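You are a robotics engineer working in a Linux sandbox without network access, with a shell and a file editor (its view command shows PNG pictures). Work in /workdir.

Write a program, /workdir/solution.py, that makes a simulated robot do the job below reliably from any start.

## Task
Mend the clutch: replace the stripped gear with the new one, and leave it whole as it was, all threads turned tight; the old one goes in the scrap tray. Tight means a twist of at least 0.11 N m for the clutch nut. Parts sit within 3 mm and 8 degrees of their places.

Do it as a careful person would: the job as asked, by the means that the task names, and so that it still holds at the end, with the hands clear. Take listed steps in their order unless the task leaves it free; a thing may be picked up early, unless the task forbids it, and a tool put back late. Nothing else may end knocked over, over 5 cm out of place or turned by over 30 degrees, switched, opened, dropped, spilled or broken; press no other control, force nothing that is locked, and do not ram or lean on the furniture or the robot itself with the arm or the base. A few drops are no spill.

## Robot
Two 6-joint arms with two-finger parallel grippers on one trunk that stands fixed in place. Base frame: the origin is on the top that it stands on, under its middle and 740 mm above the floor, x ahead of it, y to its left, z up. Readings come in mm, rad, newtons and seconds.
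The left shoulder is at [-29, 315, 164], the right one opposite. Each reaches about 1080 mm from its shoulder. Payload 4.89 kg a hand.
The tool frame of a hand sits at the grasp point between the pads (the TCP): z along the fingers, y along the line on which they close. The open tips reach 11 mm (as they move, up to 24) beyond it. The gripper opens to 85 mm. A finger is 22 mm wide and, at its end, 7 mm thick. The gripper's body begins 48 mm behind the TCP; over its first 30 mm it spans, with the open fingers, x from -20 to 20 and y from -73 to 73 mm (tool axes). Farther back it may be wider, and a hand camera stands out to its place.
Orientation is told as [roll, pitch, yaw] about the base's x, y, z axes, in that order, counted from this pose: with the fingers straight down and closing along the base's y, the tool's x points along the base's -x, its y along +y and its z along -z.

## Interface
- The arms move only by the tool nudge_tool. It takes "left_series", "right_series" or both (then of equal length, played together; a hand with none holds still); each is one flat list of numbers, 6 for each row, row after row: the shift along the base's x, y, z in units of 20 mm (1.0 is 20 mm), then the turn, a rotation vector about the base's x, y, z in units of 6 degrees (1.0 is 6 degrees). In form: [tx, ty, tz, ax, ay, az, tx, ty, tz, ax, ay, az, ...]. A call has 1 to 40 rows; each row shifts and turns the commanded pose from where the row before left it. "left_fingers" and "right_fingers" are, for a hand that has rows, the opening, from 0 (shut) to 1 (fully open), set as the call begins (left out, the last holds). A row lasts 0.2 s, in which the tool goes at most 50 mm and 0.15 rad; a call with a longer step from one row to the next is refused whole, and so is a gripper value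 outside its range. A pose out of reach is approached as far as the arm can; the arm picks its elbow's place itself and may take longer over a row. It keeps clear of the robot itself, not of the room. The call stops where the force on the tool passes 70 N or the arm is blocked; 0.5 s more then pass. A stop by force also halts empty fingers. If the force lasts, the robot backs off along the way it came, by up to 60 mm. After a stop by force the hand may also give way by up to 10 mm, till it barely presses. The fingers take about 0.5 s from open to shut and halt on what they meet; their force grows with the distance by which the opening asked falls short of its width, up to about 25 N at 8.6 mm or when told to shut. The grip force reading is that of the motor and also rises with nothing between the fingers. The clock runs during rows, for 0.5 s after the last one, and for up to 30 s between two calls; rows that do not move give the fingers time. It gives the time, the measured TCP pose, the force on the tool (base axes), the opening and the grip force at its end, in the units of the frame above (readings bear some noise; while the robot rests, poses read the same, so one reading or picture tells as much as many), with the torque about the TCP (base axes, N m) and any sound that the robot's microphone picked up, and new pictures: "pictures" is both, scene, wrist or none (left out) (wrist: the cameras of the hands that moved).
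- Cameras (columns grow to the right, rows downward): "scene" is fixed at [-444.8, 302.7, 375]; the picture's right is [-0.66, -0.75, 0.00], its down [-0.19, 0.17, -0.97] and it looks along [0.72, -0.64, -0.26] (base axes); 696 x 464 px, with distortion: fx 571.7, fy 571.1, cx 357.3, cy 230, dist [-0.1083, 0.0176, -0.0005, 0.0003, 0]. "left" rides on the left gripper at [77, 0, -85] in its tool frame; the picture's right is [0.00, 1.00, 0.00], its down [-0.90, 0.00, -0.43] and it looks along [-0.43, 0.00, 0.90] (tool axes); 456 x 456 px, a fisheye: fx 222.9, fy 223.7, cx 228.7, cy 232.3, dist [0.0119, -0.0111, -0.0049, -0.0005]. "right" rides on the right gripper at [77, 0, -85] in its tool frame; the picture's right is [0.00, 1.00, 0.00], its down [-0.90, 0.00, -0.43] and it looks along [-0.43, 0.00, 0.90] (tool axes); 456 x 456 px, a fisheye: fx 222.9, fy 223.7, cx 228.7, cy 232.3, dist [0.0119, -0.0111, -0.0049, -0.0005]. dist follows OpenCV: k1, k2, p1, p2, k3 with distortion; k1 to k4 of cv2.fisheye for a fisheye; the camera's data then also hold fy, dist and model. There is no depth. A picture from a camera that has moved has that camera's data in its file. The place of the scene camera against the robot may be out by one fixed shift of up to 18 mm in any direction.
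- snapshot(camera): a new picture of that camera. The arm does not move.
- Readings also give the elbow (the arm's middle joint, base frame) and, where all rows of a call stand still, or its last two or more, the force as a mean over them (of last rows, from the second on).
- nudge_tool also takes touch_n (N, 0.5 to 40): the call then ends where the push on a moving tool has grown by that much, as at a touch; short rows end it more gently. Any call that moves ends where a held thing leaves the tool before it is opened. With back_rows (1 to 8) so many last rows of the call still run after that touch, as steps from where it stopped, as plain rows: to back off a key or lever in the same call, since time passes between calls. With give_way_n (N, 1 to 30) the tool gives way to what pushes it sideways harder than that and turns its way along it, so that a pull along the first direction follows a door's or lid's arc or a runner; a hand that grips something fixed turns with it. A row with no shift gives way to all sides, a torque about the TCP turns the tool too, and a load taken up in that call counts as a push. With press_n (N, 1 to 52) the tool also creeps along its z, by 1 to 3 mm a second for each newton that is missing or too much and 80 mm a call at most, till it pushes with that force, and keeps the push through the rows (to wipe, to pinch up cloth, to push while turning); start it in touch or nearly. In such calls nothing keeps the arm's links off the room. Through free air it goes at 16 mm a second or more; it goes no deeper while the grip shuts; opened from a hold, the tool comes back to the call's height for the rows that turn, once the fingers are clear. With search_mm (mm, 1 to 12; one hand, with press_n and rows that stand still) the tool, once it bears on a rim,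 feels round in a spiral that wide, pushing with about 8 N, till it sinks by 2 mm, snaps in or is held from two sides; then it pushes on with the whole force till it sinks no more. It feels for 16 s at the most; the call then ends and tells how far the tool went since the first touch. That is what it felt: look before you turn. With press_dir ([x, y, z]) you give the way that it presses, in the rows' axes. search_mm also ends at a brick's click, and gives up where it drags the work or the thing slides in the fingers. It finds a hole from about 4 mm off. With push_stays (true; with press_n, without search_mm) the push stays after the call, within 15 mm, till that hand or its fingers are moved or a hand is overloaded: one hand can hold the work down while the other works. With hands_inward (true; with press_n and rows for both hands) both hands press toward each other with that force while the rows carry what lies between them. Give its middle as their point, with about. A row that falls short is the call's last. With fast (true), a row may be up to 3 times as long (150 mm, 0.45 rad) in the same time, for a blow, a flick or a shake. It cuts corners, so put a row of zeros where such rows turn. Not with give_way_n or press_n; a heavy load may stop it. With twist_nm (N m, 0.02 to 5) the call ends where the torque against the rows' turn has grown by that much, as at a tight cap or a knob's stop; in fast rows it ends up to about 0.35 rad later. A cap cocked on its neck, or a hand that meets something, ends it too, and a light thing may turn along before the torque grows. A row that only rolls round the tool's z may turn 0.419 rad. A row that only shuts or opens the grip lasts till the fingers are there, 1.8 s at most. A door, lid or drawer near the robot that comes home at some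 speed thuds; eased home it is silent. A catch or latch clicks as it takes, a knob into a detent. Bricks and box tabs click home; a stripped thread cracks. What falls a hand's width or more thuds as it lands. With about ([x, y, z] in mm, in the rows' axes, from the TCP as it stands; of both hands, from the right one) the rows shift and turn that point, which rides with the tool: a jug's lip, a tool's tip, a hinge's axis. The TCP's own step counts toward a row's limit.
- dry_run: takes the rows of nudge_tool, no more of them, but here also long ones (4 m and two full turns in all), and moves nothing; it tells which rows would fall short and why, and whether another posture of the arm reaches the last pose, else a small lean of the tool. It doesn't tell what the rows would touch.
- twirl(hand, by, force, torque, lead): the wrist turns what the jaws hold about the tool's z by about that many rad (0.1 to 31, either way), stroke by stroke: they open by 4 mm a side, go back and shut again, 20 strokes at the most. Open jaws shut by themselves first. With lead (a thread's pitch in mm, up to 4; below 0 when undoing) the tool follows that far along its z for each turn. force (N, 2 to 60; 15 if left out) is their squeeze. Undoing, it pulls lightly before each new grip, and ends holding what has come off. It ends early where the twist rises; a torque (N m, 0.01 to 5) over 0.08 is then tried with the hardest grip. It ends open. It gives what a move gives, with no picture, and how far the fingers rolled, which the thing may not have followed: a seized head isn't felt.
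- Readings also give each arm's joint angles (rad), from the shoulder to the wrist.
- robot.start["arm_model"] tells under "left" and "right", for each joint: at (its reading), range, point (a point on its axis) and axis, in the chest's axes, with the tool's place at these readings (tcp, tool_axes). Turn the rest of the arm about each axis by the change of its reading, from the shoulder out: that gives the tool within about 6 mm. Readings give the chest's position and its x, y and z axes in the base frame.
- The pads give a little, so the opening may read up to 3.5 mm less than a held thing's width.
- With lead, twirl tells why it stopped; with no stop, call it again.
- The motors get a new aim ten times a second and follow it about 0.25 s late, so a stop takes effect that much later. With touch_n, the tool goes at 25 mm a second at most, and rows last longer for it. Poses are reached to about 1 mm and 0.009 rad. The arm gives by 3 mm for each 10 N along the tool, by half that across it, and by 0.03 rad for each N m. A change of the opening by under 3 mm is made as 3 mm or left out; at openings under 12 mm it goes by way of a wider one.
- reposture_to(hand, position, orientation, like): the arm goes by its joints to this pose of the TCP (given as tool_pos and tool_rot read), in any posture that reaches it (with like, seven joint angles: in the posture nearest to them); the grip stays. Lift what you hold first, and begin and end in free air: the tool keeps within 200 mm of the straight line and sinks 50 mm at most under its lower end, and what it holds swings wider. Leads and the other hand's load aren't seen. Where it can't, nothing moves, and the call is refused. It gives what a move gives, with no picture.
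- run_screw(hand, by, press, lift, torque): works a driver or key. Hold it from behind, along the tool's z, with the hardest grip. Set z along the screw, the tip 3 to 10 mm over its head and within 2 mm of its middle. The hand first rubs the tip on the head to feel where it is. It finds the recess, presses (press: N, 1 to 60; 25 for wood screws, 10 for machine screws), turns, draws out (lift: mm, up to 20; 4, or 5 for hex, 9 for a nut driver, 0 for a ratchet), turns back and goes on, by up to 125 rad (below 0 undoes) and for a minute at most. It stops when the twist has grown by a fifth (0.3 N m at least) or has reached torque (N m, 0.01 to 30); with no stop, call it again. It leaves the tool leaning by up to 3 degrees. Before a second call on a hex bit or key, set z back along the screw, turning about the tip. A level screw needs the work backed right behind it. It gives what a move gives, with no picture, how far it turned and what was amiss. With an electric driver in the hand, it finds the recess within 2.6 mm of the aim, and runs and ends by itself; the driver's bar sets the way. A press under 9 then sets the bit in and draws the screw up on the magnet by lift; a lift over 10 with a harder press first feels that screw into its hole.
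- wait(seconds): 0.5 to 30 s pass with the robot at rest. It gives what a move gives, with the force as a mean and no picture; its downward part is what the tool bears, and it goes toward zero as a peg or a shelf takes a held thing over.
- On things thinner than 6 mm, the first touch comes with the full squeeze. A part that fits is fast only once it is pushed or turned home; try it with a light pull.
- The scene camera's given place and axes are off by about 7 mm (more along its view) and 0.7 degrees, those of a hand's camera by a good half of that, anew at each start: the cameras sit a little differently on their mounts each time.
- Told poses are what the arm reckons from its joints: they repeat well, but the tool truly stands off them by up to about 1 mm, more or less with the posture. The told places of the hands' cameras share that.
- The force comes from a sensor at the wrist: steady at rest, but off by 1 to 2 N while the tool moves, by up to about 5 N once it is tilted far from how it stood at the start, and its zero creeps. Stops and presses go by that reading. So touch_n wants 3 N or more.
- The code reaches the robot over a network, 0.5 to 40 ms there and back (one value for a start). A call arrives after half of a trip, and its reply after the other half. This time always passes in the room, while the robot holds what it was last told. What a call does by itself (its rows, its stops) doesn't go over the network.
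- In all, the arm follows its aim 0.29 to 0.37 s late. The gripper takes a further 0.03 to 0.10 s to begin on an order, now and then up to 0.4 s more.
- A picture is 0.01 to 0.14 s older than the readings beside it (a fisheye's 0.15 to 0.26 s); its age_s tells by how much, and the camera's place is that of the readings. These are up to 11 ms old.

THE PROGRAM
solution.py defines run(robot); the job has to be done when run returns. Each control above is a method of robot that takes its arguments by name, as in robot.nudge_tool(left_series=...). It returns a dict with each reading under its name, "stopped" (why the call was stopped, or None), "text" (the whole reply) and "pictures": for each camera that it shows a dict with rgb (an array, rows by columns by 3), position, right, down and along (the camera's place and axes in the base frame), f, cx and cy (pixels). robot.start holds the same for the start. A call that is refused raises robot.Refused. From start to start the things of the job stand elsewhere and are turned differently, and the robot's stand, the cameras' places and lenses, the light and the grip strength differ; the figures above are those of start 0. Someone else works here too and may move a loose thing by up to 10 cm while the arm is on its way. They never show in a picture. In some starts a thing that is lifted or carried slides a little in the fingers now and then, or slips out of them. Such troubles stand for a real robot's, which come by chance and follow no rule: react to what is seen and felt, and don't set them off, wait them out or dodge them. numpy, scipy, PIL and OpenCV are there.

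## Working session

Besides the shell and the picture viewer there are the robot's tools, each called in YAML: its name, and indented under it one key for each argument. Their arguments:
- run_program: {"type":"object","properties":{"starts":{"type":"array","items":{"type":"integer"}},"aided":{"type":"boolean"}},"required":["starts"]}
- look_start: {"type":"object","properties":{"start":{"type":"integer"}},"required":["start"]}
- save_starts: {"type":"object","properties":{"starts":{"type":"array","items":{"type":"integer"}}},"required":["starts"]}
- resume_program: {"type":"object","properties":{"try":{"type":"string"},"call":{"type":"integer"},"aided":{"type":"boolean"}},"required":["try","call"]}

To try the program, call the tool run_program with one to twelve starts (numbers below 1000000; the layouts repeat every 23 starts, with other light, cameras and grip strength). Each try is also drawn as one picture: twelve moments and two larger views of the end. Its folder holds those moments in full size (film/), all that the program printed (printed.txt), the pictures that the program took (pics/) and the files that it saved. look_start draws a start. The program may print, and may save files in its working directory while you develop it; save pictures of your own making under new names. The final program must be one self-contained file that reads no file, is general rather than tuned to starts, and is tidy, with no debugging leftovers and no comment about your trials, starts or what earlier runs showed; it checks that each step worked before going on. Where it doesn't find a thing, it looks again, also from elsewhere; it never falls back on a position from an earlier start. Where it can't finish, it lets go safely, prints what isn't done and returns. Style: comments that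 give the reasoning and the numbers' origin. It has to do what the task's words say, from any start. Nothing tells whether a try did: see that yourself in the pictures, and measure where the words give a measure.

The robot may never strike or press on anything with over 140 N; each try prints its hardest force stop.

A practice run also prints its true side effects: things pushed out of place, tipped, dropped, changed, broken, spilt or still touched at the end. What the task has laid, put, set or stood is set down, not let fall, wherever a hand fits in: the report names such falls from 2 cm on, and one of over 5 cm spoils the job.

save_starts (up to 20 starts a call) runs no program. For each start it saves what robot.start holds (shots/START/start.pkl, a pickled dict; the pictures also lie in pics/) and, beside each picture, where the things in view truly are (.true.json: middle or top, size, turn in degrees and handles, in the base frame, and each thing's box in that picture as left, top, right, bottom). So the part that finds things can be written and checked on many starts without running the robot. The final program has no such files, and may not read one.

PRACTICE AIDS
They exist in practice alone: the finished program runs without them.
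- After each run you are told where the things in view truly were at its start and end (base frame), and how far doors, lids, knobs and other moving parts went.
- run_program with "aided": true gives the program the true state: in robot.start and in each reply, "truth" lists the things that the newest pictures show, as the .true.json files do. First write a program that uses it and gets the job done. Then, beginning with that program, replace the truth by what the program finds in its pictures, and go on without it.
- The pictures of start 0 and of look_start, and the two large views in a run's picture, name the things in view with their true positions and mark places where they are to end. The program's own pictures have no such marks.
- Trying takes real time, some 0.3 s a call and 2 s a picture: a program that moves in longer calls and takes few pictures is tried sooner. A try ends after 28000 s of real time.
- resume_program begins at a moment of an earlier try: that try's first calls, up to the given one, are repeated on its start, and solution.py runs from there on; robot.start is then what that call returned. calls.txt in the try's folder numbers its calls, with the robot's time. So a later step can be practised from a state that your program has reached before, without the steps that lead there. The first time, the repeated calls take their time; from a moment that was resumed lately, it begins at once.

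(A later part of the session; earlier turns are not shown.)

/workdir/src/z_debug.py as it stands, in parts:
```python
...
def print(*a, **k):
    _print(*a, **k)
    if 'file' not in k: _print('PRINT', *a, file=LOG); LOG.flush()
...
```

run_program:
  starts: [112,113,114,115,116,117,118,119,120,121,122,123]

```text
start 112: the program ran to its end; ended at 593 s after 408 calls; force stops 0; side effects: none; picture: runs/051_start112/film.png
truly, at the start (base frame, mm): drive unit middle [262.0, -116.0, 51.0], turned -120.0 degrees; new gear middle [199.0, -336.0, 17.0], turned -127.0 degrees; pressure plate middle [261.0, -118.0, 71.0], turned -120.0 degrees; clutch spring middle [261.0, -118.0, 85.0], turned -120.0 degrees; clutch nut middle [261.0, -118.0, 98.0], turned -120.0 degrees; stripped gear middle [261.0, -118.0, 62.0], turned -120.0 degrees; scrap tray top [122.0, -145.0, 4.0], turned -178.0 degrees; leaflet middle [429.0, -190.0, 133.0], turned -90.0 degrees; scrap tray middle [122.0, -145.0, 11.0], turned -178.0 degrees
truly, at the end (base frame, mm): drive unit middle [265.0, -122.0, 51.0], turned -121.0 degrees; new gear middle [264.0, -124.0, 61.0], turned -73.0 degrees; pressure plate middle [264.0, -124.0, 71.0], turned -126.0 degrees; clutch nut middle [264.0, -124.0, 98.0], turned -56.0 degrees; stripped gear middle [123.0, -145.0, 8.0], turned -174.0 degrees; scrap tray top [122.0, -145.0, 4.0], turned -178.0 degrees; leaflet middle [429.0, -190.0, 133.0], turned -90.0 degrees; scrap tray middle [122.0, -145.0, 11.0], turned -178.0 degrees; gear stand middle [199.0, -336.0, 9.0], turned -127.0 degrees
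The clutch is mended.

start 113: the program ran to its end; ended at 597 s after 410 calls; force stops 0; side effects: none; picture: runs/051_start113/film.png
truly, at the start (base frame, mm): drive unit middle [243.0, -163.0, 51.0], turned -65.0 degrees; new gear middle [257.0, -293.0, 17.0], turned -64.0 degrees; pressure plate middle [244.0, -165.0, 71.0], turned -65.0 degrees; clutch spring middle [244.0, -165.0, 85.0], turned -65.0 degrees; clutch nut middle [244.0, -165.0, 98.0], turned -65.0 degrees; stripped gear middle [244.0, -165.0, 62.0], turned -65.0 degrees; scrap tray top [94.0, -222.0, 4.0], turned 20.0 degrees; leaflet middle [420.0, -178.0, 133.0], turned -92.0 degrees; gear stand middle [257.0, -293.0, 9.0], turned -64.0 degrees; scrap tray middle [94.0, -222.0, 11.0], turned 20.0 degrees; yellow plug middle [180.0, 253.0, 5.0], turned -90.0 degrees
truly, at the end (base frame, mm): drive unit middle [248.0, -166.0, 51.0], turned -64.0 degrees; new gear middle [248.0, -167.0, 61.0], turned -133.0 degrees; pressure plate middle [248.0, -167.0, 71.0], turned -69.0 degrees; clutch nut middle [249.0, -167.0, 98.0], turned 13.0 degrees; stripped gear middle [94.0, -222.0, 8.0], turned 4.0 degrees; scrap tray top [94.0, -222.0, 4.0], turned 20.0 degrees; leaflet middle [420.0, -178.0, 133.0], turned -92.0 degrees; scrap tray middle [94.0, -222.0, 11.0], turned 20.0 degrees; gear stand middle [257.0, -293.0, 9.0], turned -64.0 degrees
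The clutch is mended.

start 114: the program ran to its end; ended at 602 s after 409 calls; force stops 0; side effects: none; picture: runs/051_start114/film.png
truly, at the start (base frame, mm): drive unit middle [62.0, -178.0, 51.0], turned -40.0 degrees; new gear middle [208.0, -378.0, 17.0], turned -107.0 degrees; pressure plate middle [63.0, -180.0, 71.0], turned -40.0 degrees; clutch spring middle [63.0, -180.0, 85.0], turned -40.0 degrees; clutch nut middle [63.0, -180.0, 98.0], turned -40.0 degrees; stripped gear middle [63.0, -180.0, 62.0], turned -40.0 degrees; scrap tray top [219.0, -136.0, 4.0], turned 174.0 degrees; leaflet middle [425.0, -229.0, 133.0], turned -88.0 degrees; gear stand middle [208.0, -378.0, 9.0], turned -107.0 degrees; scrap tray middle [219.0, -136.0, 11.0], turned 174.0 degrees
truly, at the end (base frame, mm): drive unit middle [63.0, -180.0, 51.0], turned -42.0 degrees; new gear middle [65.0, -181.0, 61.0], turned -123.0 degrees; pressure plate middle [64.0, -182.0, 71.0], turned -41.0 degrees; clutch spring middle [64.0, -181.0, 85.0], turned -76.0 degrees; clutch nut middle [64.0, -181.0, 98.0], turned -45.0 degrees; stripped gear middle [219.0, -136.0, 8.0], turned 5.0 degrees; scrap tray top [219.0, -136.0, 4.0], turned 174.0 degrees; scrap tray middle [219.0, -136.0, 11.0], turned 174.0 degrees; leaflet middle [425.0, -229.0, 133.0], turned -88.0 degrees; gear stand middle [208.0, -378.0, 9.0], turned -107.0 degrees
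The clutch is mended.

start 115: the program ran to its end; ended at 638 s after 513 calls; force stops 0; side effects: none; picture: runs/051_start115/film.png
truly, at the start (base frame, mm): drive unit middle [109.0, -219.0, 51.0], turned -76.0 degrees; new gear middle [155.0, -342.0, 17.0], turned -84.0 degrees; pressure plate middle [109.0, -221.0, 71.0], turned -76.0 degrees; clutch spring middle [109.0, -221.0, 85.0], turned -76.0 degrees; clutch nut middle [109.0, -221.0, 98.0], turned -76.0 degrees; stripped gear middle [109.0, -221.0, 62.0], turned -76.0 degrees; scrap tray top [200.0, -25.0, 4.0], turned -90.0 degrees; leaflet middle [382.0, -156.0, 133.0], turned -87.0 degrees; scrap tray middle [200.0, -25.0, 11.0], turned -90.0 degrees; gear stand middle [155.0, -342.0, 9.0], turned -84.0 degrees
truly, at the end (base frame, mm): drive unit middle [112.0, -223.0, 51.0], turned -75.0 degrees; new gear middle [112.0, -225.0, 61.0], turned -29.0 degrees; pressure plate middle [112.0, -225.0, 71.0], turned -80.0 degrees; clutch spring middle [112.0, -225.0, 85.0], turned -76.0 degrees; clutch nut middle [112.0, -225.0, 98.0], turned 17.0 degrees; stripped gear middle [199.0, -26.0, 8.0], turned -9.0 degrees; scrap tray top [200.0, -25.0, 4.0], turned -90.0 degrees; leaflet middle [382.0, -156.0, 133.0], turned -87.0 degrees; scrap tray middle [200.0, -25.0, 11.0], turned -90.0 degrees; gear stand middle [155.0, -342.0, 9.0], turned -84.0 degrees
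the part slipped out of the fingers; trying again
the part slipped out of the fingers; trying again
The clutch is mended.

start 116: the program ran to its end; ended at 585 s after 425 calls; force stops 0; side effects: none; picture: runs/051_start116/film.png
truly, at the start (base frame, mm): drive unit middle [136.0, -205.0, 51.0], turned -86.0 degrees; new gear middle [161.0, -327.0, 17.0], turned -110.0 degrees; pressure plate middle [136.0, -207.0, 71.0], turned -86.0 degrees; clutch spring middle [136.0, -207.0, 85.0], turned -86.0 degrees; clutch nut middle [136.0, -207.0, 98.0], turned -86.0 degrees; stripped gear middle [136.0, -207.0, 62.0], turned -86.0 degrees; scrap tray top [150.0, -25.0, 4.0], turned -90.0 degrees; leaflet middle [329.0, -108.0, 133.0], turned -82.0 degrees; scrap tray middle [150.0, -25.0, 11.0], turned -90.0 degrees
truly, at the end (base frame, mm): drive unit middle [136.0, -206.0, 51.0], turned -90.0 degrees; new gear middle [136.0, -208.0, 61.0], turned -85.0 degrees; pressure plate middle [136.0, -208.0, 71.0], turned -91.0 degrees; clutch nut middle [136.0, -208.0, 98.0], turned -15.0 degrees; stripped gear middle [149.0, -25.0, 8.0], turned 5.0 degrees; scrap tray top [150.0, -25.0, 4.0], turned -90.0 degrees; leaflet middle [329.0, -108.0, 133.0], turned -82.0 degrees; gear stand middle [160.0, -327.0, 9.0], turned -111.0 degrees; scrap tray middle [150.0, -25.0, 11.0], turned -90.0 degrees
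The clutch is mended.

start 117: the program ran to its end; ended at 594 s after 407 calls; force stops 0; side effects: none; picture: runs/051_start117/film.png
truly, at the start (base frame, mm): drive unit middle [127.0, -161.0, 51.0], turned -94.0 degrees; new gear middle [163.0, -313.0, 17.0], turned -127.0 degrees; pressure plate middle [127.0, -163.0, 71.0], turned -94.0 degrees; clutch spring middle [127.0, -163.0, 85.0], turned -94.0 degrees; clutch nut middle [127.0, -163.0, 98.0], turned -94.0 degrees; stripped gear middle [127.0, -163.0, 62.0], turned -94.0 degrees; scrap tray top [200.0, -25.0, 4.0], turned -90.0 degrees; leaflet middle [377.0, -142.0, 133.0], turned -89.0 degrees; scrap tray middle [200.0, -25.0, 11.0], turned -90.0 degrees; gear stand middle [163.0, -313.0, 9.0], turned -127.0 degrees
truly, at the end (base frame, mm): drive unit middle [129.0, -170.0, 51.0], turned -100.0 degrees; new gear middle [128.0, -172.0, 61.0], turned 128.0 degrees; pressure plate middle [128.0, -172.0, 71.0], turned -70.0 degrees; clutch nut middle [128.0, -172.0, 98.0], turned -26.0 degrees; stripped gear middle [199.0, -25.0, 8.0], turned 5.0 degrees; scrap tray top [200.0, -25.0, 4.0], turned -90.0 degrees; leaflet middle [377.0, -142.0, 133.0], turned -89.0 degrees; gear stand middle [163.0, -314.0, 9.0], turned -127.0 degrees; scrap tray middle [200.0, -25.0, 11.0], turned -90.0 degrees
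The clutch is mended.

start 118: the program ran to its end; ended at 584 s after 414 calls; force stops 0; side effects: none; picture: runs/051_start118/film.png
truly, at the start (base frame, mm): drive unit middle [202.0, -177.0, 51.0], turned -53.0 degrees; new gear middle [150.0, -311.0, 17.0], turned -90.0 degrees; pressure plate middle [203.0, -178.0, 71.0], turned -53.0 degrees; clutch spring middle [203.0, -178.0, 85.0], turned -53.0 degrees; clutch nut middle [203.0, -178.0, 98.0], turned -53.0 degrees; stripped gear middle [203.0, -178.0, 62.0], turned -53.0 degrees; scrap tray top [59.0, -200.0, 4.0], turned 160.0 degrees; leaflet middle [376.0, -154.0, 133.0], turned -89.0 degrees; gear stand middle [150.0, -311.0, 9.0], turned -90.0 degrees
truly, at the end (base frame, mm): drive unit middle [207.0, -182.0, 51.0], turned -46.0 degrees; new gear middle [208.0, -184.0, 61.0], turned -141.0 degrees; pressure plate middle [208.0, -183.0, 71.0], turned -53.0 degrees; clutch spring middle [209.0, -183.0, 85.0], turned -40.0 degrees; clutch nut middle [208.0, -184.0, 98.0], turned 30.0 degrees; stripped gear middle [59.0, -203.0, 8.0], turned -7.0 degrees; scrap tray top [59.0, -200.0, 4.0], turned 160.0 degrees; leaflet middle [376.0, -154.0, 133.0], turned -89.0 degrees; scrap tray middle [59.0, -200.0, 11.0], turned 160.0 degrees; gear stand middle [150.0, -312.0, 9.0], turned -90.0 degrees
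the part slipped out of the fingers; trying again
The clutch is mended.

start 119: the program ran to its end; ended at 582 s after 407 calls; force stops 0; side effects: none; picture: runs/051_start119/film.png
truly, at the start (base frame, mm): drive unit middle [252.0, -166.0, 51.0], turned -66.0 degrees; new gear middle [229.0, -344.0, 17.0], turned -69.0 degrees; pressure plate middle [253.0, -168.0, 71.0], turned -66.0 degrees; clutch spring middle [253.0, -168.0, 85.0], turned -66.0 degrees; clutch nut middle [253.0, -168.0, 98.0], turned -66.0 degrees; stripped gear middle [253.0, -168.0, 62.0], turned -66.0 degrees; scrap tray top [113.0, -177.0, 4.0], turned -58.0 degrees; leaflet middle [419.0, -182.0, 133.0], turned -91.0 degrees; scrap tray middle [113.0, -177.0, 11.0], turned -58.0 degrees
truly, at the end (base frame, mm): drive unit middle [257.0, -174.0, 51.0], turned -71.0 degrees; new gear middle [258.0, -176.0, 61.0], turned -146.0 degrees; pressure plate middle [258.0, -175.0, 71.0], turned -88.0 degrees; clutch spring middle [258.0, -176.0, 85.0], turned -79.0 degrees; clutch nut middle [258.0, -175.0, 98.0], turned -41.0 degrees; stripped gear middle [112.0, -178.0, 8.0], turned 5.0 degrees; scrap tray top [113.0, -177.0, 4.0], turned -58.0 degrees; leaflet middle [419.0, -182.0, 133.0], turned -91.0 degrees; scrap tray middle [113.0, -177.0, 11.0], turned -58.0 degrees; gear stand middle [229.0, -344.0, 9.0], turned -69.0 degrees
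The clutch is mended.

start 120: the program ran to its end; ended at 586 s after 412 calls; force stops 0; side effects: none; picture: runs/051_start120/film.png
truly, at the start (base frame, mm): drive unit middle [80.0, -130.0, 51.0], turned -100.0 degrees; new gear middle [131.0, -280.0, 17.0], turned -69.0 degrees; pressure plate middle [79.0, -132.0, 71.0], turned -100.0 degrees; clutch spring middle [79.0, -132.0, 85.0], turned -100.0 degrees; clutch nut middle [79.0, -132.0, 98.0], turned -100.0 degrees; stripped gear middle [79.0, -132.0, 62.0], turned -100.0 degrees; scrap tray top [205.0, -142.0, 4.0], turned 103.0 degrees; leaflet middle [416.0, -260.0, 133.0], turned -90.0 degrees; scrap tray middle [205.0, -142.0, 11.0], turned 103.0 degrees; yellow plug middle [180.0, 253.0, 5.0], turned -90.0 degrees
truly, at the end (base frame, mm): drive unit middle [82.0, -131.0, 51.0], turned -99.0 degrees; new gear middle [82.0, -133.0, 61.0], turned -8.0 degrees; pressure plate middle [82.0, -133.0, 71.0], turned -94.0 degrees; clutch nut middle [81.0, -133.0, 98.0], turned -15.0 degrees; stripped gear middle [205.0, -143.0, 8.0], turned -175.0 degrees; scrap tray top [205.0, -142.0, 4.0], turned 103.0 degrees; scrap tray middle [205.0, -142.0, 11.0], turned 103.0 degrees; leaflet middle [416.0, -260.0, 133.0], turned -90.0 degrees; gear stand middle [131.0, -280.0, 9.0], turned -69.0 degrees
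The clutch is mended.

start 121: the program ran to its end; ended at 612 s after 414 calls; force stops 0; side effects: none; picture: runs/051_start121/film.png
truly, at the start (base frame, mm): drive unit middle [58.0, -182.0, 51.0], turned -126.0 degrees; new gear middle [192.0, -312.0, 17.0], turned -103.0 degrees; pressure plate middle [57.0, -183.0, 71.0], turned -126.0 degrees; clutch nut middle [57.0, -183.0, 98.0], turned -126.0 degrees; stripped gear middle [57.0, -183.0, 62.0], turned -126.0 degrees; scrap tray top [200.0, -25.0, 4.0], turned -90.0 degrees; leaflet middle [395.0, -129.0, 133.0], turned -99.0 degrees; gear stand middle [192.0, -312.0, 9.0], turned -103.0 degrees; scrap tray middle [200.0, -25.0, 11.0], turned -90.0 degrees
truly, at the end (base frame, mm): drive unit middle [59.0, -184.0, 51.0], turned -132.0 degrees; new gear middle [57.0, -185.0, 61.0], turned -60.0 degrees; pressure plate middle [57.0, -185.0, 71.0], turned -125.0 degrees; clutch nut middle [58.0, -186.0, 98.0], turned -70.0 degrees; stripped gear middle [200.0, -25.0, 8.0], turned -175.0 degrees; scrap tray top [200.0, -25.0, 4.0], turned -90.0 degrees; leaflet middle [395.0, -129.0, 133.0], turned -99.0 degrees; gear stand middle [192.0, -311.0, 9.0], turned -103.0 degrees; scrap tray middle [200.0, -25.0, 11.0], turned -90.0 degrees
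The clutch is mended.

start 122: the program ran to its end; ended at 604 s after 474 calls; force stops 0; side effects: none; picture: runs/051_start122/film.png
truly, at the start (base frame, mm): drive unit middle [184.0, -173.0, 51.0], turned -165.0 degrees; new gear middle [98.0, -297.0, 17.0], turned -75.0 degrees; pressure plate middle [182.0, -173.0, 71.0], turned -165.0 degrees; clutch spring middle [182.0, -173.0, 85.0], turned -165.0 degrees; clutch nut middle [182.0, -173.0, 98.0], turned -165.0 degrees; stripped gear middle [182.0, -173.0, 62.0], turned -165.0 degrees; scrap tray top [200.0, -25.0, 4.0], turned -90.0 degrees; leaflet middle [387.0, -241.0, 133.0], turned -96.0 degrees; scrap tray middle [200.0, -25.0, 11.0], turned -90.0 degrees
truly, at the end (base frame, mm): drive unit middle [188.0, -181.0, 51.0], turned -167.0 degrees; new gear middle [187.0, -182.0, 61.0], turned -112.0 degrees; pressure plate middle [186.0, -182.0, 71.0], turned -167.0 degrees; clutch spring middle [186.0, -182.0, 85.0], turned -163.0 degrees; clutch nut middle [186.0, -181.0, 98.0], turned -95.0 degrees; stripped gear middle [200.0, -25.0, 8.0], turned -174.0 degrees; scrap tray top [200.0, -25.0, 4.0], turned -90.0 degrees; leaflet middle [387.0, -241.0, 133.0], turned -96.0 degrees; scrap tray middle [200.0, -25.0, 11.0], turned -90.0 degrees; gear stand middle [98.0, -297.0, 9.0], turned -75.0 degrees
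The clutch is mended.

start 123: the program ran to its end; ended at 620 s after 509 calls; force stops 0; side effects: none; picture: runs/051_start123/film.png
truly, at the start (base frame, mm): drive unit middle [5.0, -154.0, 51.0], turned -70.0 degrees; new gear middle [30.0, -270.0, 17.0], turned -101.0 degrees; pressure plate middle [5.0, -155.0, 71.0], turned -70.0 degrees; clutch spring middle [5.0, -155.0, 85.0], turned -70.0 degrees; clutch nut middle [5.0, -155.0, 98.0], turned -70.0 degrees; stripped gear middle [5.0, -155.0, 62.0], turned -70.0 degrees; scrap tray top [205.0, -205.0, 4.0], turned -158.0 degrees; leaflet middle [379.0, -240.0, 133.0], turned -90.0 degrees; scrap tray middle [205.0, -205.0, 11.0], turned -158.0 degrees
truly, at the end (base frame, mm): drive unit middle [5.0, -155.0, 51.0], turned -70.0 degrees; new gear middle [6.0, -156.0, 61.0], turned 139.0 degrees; pressure plate middle [6.0, -156.0, 71.0], turned -80.0 degrees; clutch spring middle [5.0, -157.0, 85.0], turned 139.0 degrees; clutch nut middle [5.0, -157.0, 98.0], turned 30.0 degrees; stripped gear middle [206.0, -205.0, 8.0], turned 6.0 degrees; scrap tray top [205.0, -205.0, 4.0], turned -158.0 degrees; leaflet middle [379.0, -240.0, 133.0], turned -90.0 degrees; scrap tray middle [205.0, -205.0, 11.0], turned -158.0 degrees; gear stand middle [29.0, -269.0, 9.0], turned -101.0 degrees
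The clutch is mended.
```

```bash
cd /workdir && ls runs/051_start112 runs/051_start112/film; ls runs/051_start112/pics | tail -6; tail -22 runs/051_start112/calls.txt | cut -c1-300; cat runs/051_start112/printed.txt
```

```text
runs/051_start112:
calls.txt
film
film.png
pics
printed.txt
solution.py

runs/051_start112/film:
00_0s.png
01_55s.png
02_88s.png
03_108s.png
04_135s.png
05_179s.png
06_226s.png
07_279s.png
08_347s.png
09_407s.png
10_501s.png
11_593s.png
428_left.json
428_left.png
444_left.json
444_left.png
449_left.json
449_left.png
387 562.1 s nudge_tool
388 562.9 s nudge_tool
389 563.3 s dry_run
390 564.5 s nudge_tool
391 565.3 s nudge_tool
392 568.6 s nudge_tool
393 570.0 s nudge_tool
394 571.3 s nudge_tool
395 576.7 s nudge_tool
396 577.8 s nudge_tool
397 578.8 s nudge_tool
398 579.8 s nudge_tool
399 580.9 s nudge_tool
400 581.7 s nudge_tool
401 582.5 s nudge_tool
402 582.6 s dry_run
403 584.0 s nudge_tool
404 584.9 s nudge_tool
405 587.0 s nudge_tool
406 587.1 s dry_run
407 592.5 s nudge_tool
408 593.4 s nudge_tool
The clutch is mended.
```

View /workdir/runs/051_start112/film.png

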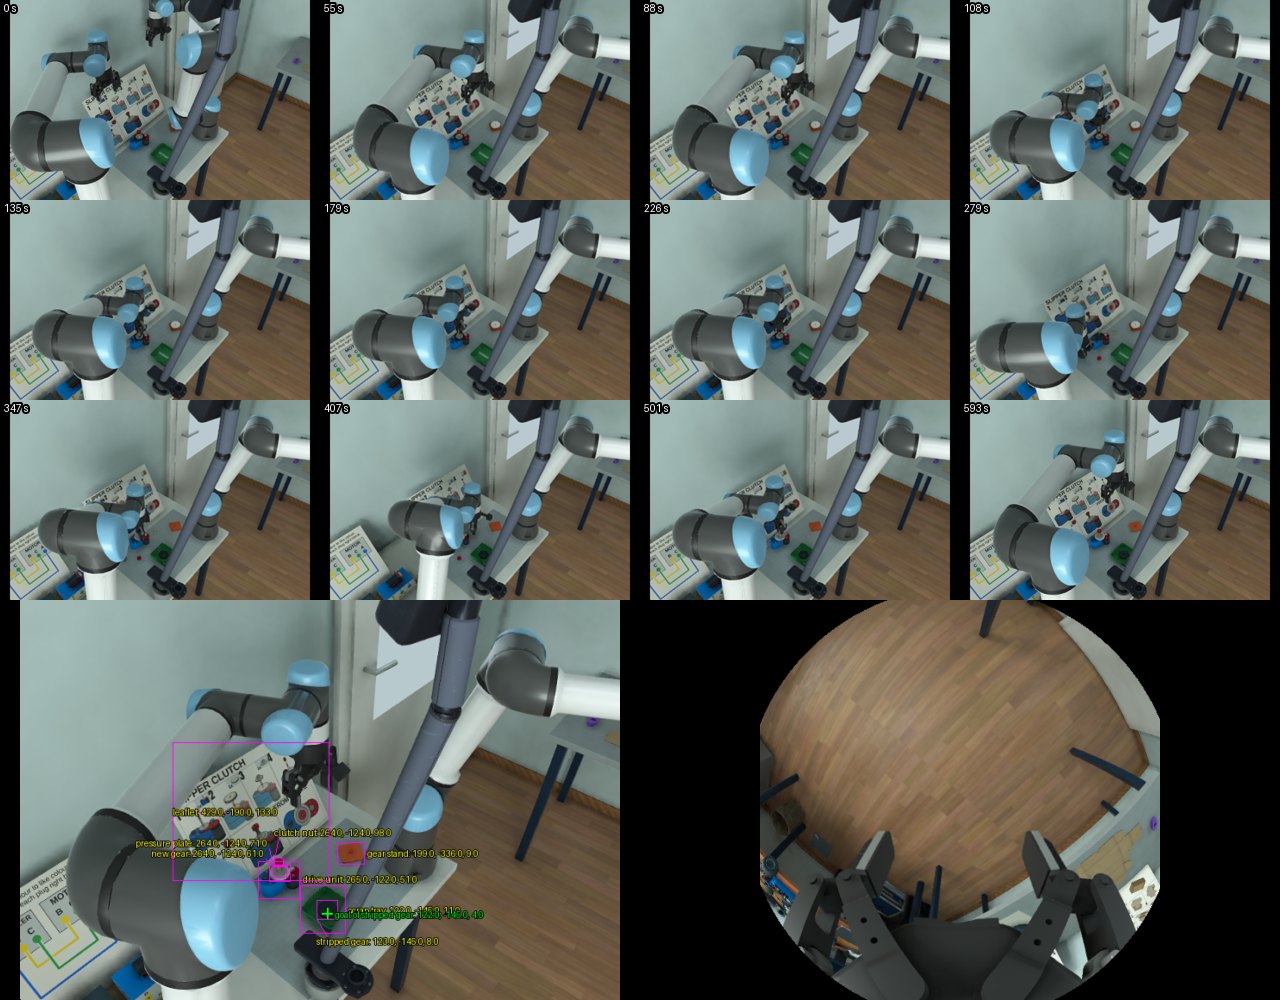

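```bash
cd /workdir && cat > crops.py <<'EOF'
import sys, glob, json, re, numpy as np, cv2
from PIL import Image, ImageDraw
tiles=[]
for d in sys.argv[1:]:
    pics=sorted(glob.glob(d+'/pics/*_left.png'))
    im=np.array(Image.open(pics[-2]).convert('RGB'))
    # last close look: centre on the red nut
    c=im[60:260,128:328]
    a=cv2.resize(c,(320,320),interpolation=cv2.INTER_CUBIC)
    s=np.array(Image.open(sorted(glob.glob(d+'/film/*.png'))[-1]).convert('RGB'))
    hsv=cv2.cvtColor(s,cv2.COLOR_RGB2HSV)
    t=Image.fromarray(a); ImageDraw.Draw(t).text((4,4),d[-3:],fill=(255,255,0))
    tiles.append(np.array(t))
while len(tiles)%4: tiles.append(np.zeros_like(tiles[0]))
Image.fromarray(np.vstack([np.hstack(tiles[i:i+4]) for i in range(0,len(tiles),4)])).save('end_crops.png')
EOF
python crops.py runs/051_start1*; python -c "
from PIL import Image; print(Image.open('runs/051_start112/film/11_593s.png').size)"; cat runs/051_start112/pics/444_left.json | head -c 900
```

```text
(640, 400)
{"position": [297.2, -110.1, 237.1], "right": [0.3371, -0.9415, -0.0009], "down": [-0.8482, -0.3041, 0.4337], "along": [-0.4085, -0.1454, -0.9011], "f": 222.9, "cx": 228.7, "cy": 232.3, "fy": 223.7, "dist": [0.0119, -0.0111, -0.0049, -0.0005], "model": "fisheye", "age_s": 0.227}
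```

View /workdir/end_crops.png

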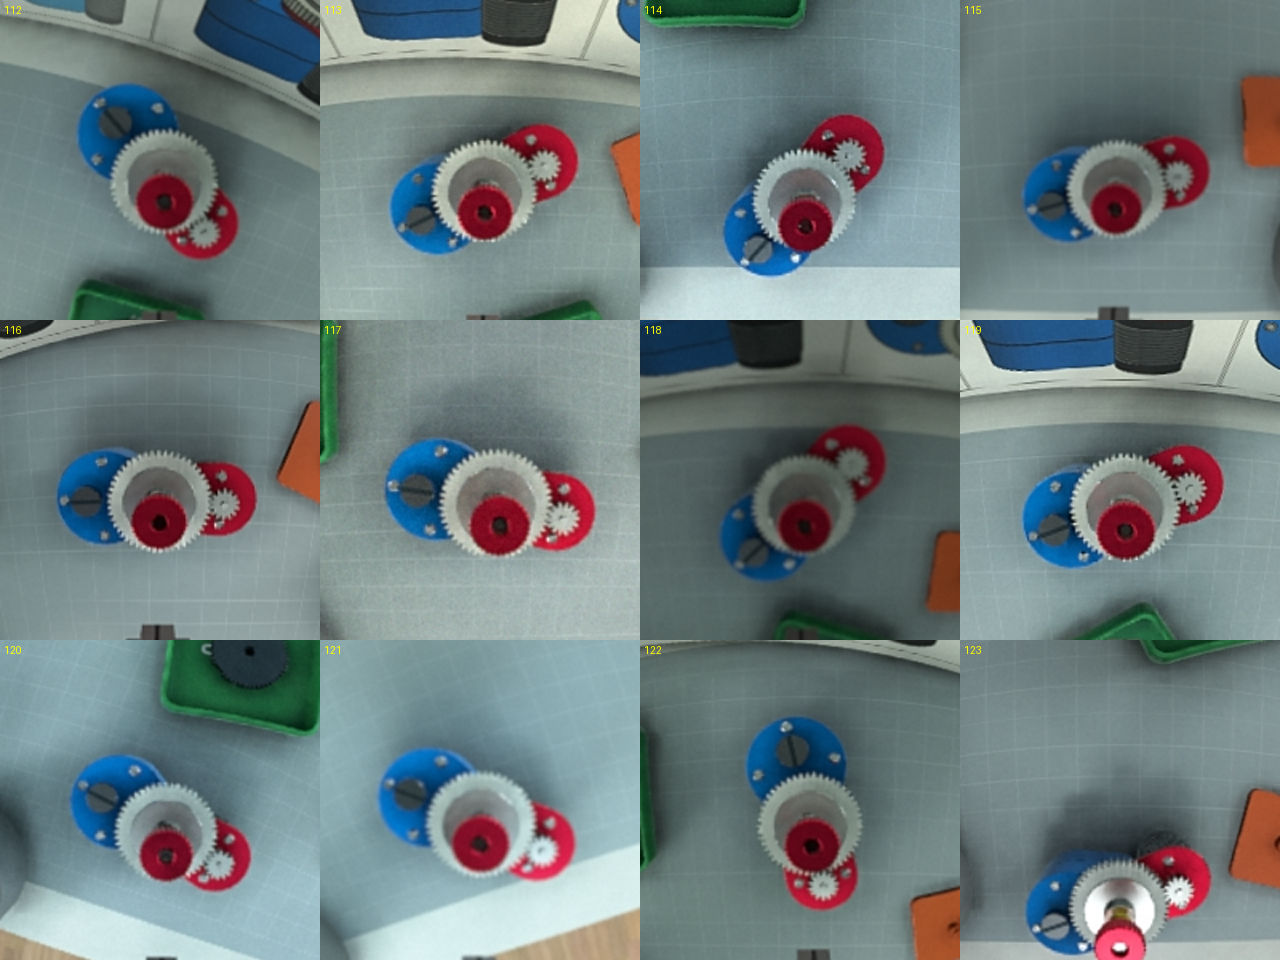

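```bash
cd /workdir && cat > crops2.py <<'EOF'
import sys, glob, json, re, numpy as np, cv2
from PIL import Image, ImageDraw
tiles=[]
for d in sys.argv[1:]:
    s=np.array(Image.open(sorted(glob.glob(d+'/film/*.png'))[-1]).convert('RGB'))
    Image.fromarray(s).save('/tmp/s.png')
    t=Image.fromarray(cv2.resize(s[150:380,170:470],(600,460),interpolation=cv2.INTER_CUBIC)); ImageDraw.Draw(t).text((4,4),d[-3:],fill=(255,255,0))
    tiles.append(np.array(t))
while len(tiles)%3: tiles.append(np.zeros_like(tiles[0]))
Image.fromarray(np.vstack([np.hstack(tiles[i:i+3]) for i in range(0,len(tiles),3)])).save('end_crops2.png')
EOF
python crops2.py runs/051_start{112,113,116,117,120,121}
```

```text
(no output)
```

View /workdir/end_crops2.png

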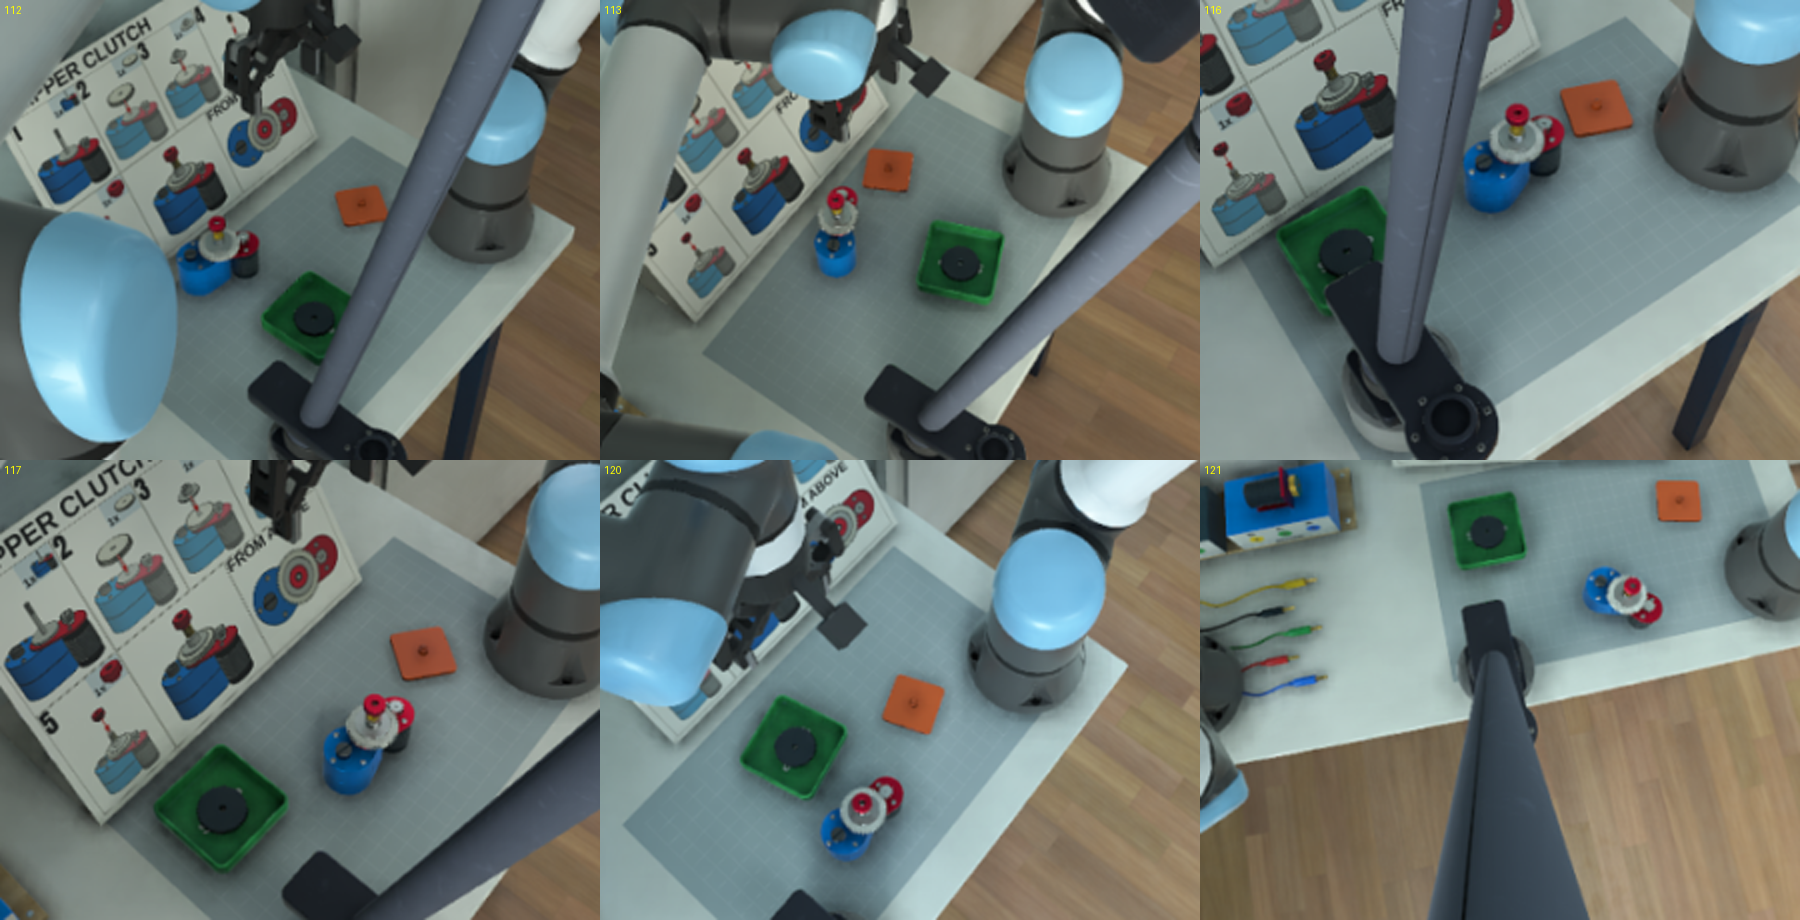

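```bash
cd /workdir && cat > sheet.py <<'EOF'
import sys, glob, numpy as np, cv2
from PIL import Image, ImageDraw
d, a, b = sys.argv[1], int(sys.argv[2]), int(sys.argv[3])
pics=sorted(glob.glob(d+'/pics/*_left.png'))[a:b or None]
tiles=[]
for p in pics:
    im=np.array(Image.open(p).convert('RGB'))[40:360,68:388]
    t=Image.fromarray(cv2.resize(im,(256,256),interpolation=cv2.INTER_AREA)); ImageDraw.Draw(t).text((4,4),d[-3:]+' '+p.split('/')[-1][:3],fill=(255,255,0)); tiles.append(np.array(t))
while len(tiles)%6: tiles.append(np.zeros_like(tiles[0]))
Image.fromarray(np.vstack([np.hstack(tiles[i:i+6]) for i in range(0,len(tiles),6)])).save(sys.argv[4])
EOF
python sheet.py runs/051_start120 -10 -4 /tmp/a.png; python sheet.py runs/051_start121 -10 -4 /tmp/b.png
python -c "
from PIL import Image; import numpy as np
Image.fromarray(np.vstack([np.array(Image.open(f'/tmp/{k}.png')) for k in 'ab'])).save('sheet_a.png')"
python sheet.py runs/051_start118 15 39 sheet_b.png; python sheet.py runs/051_start115 15 51 sheet_c.png; ls runs/051_start115/pics | wc -l
```

```text
92
```

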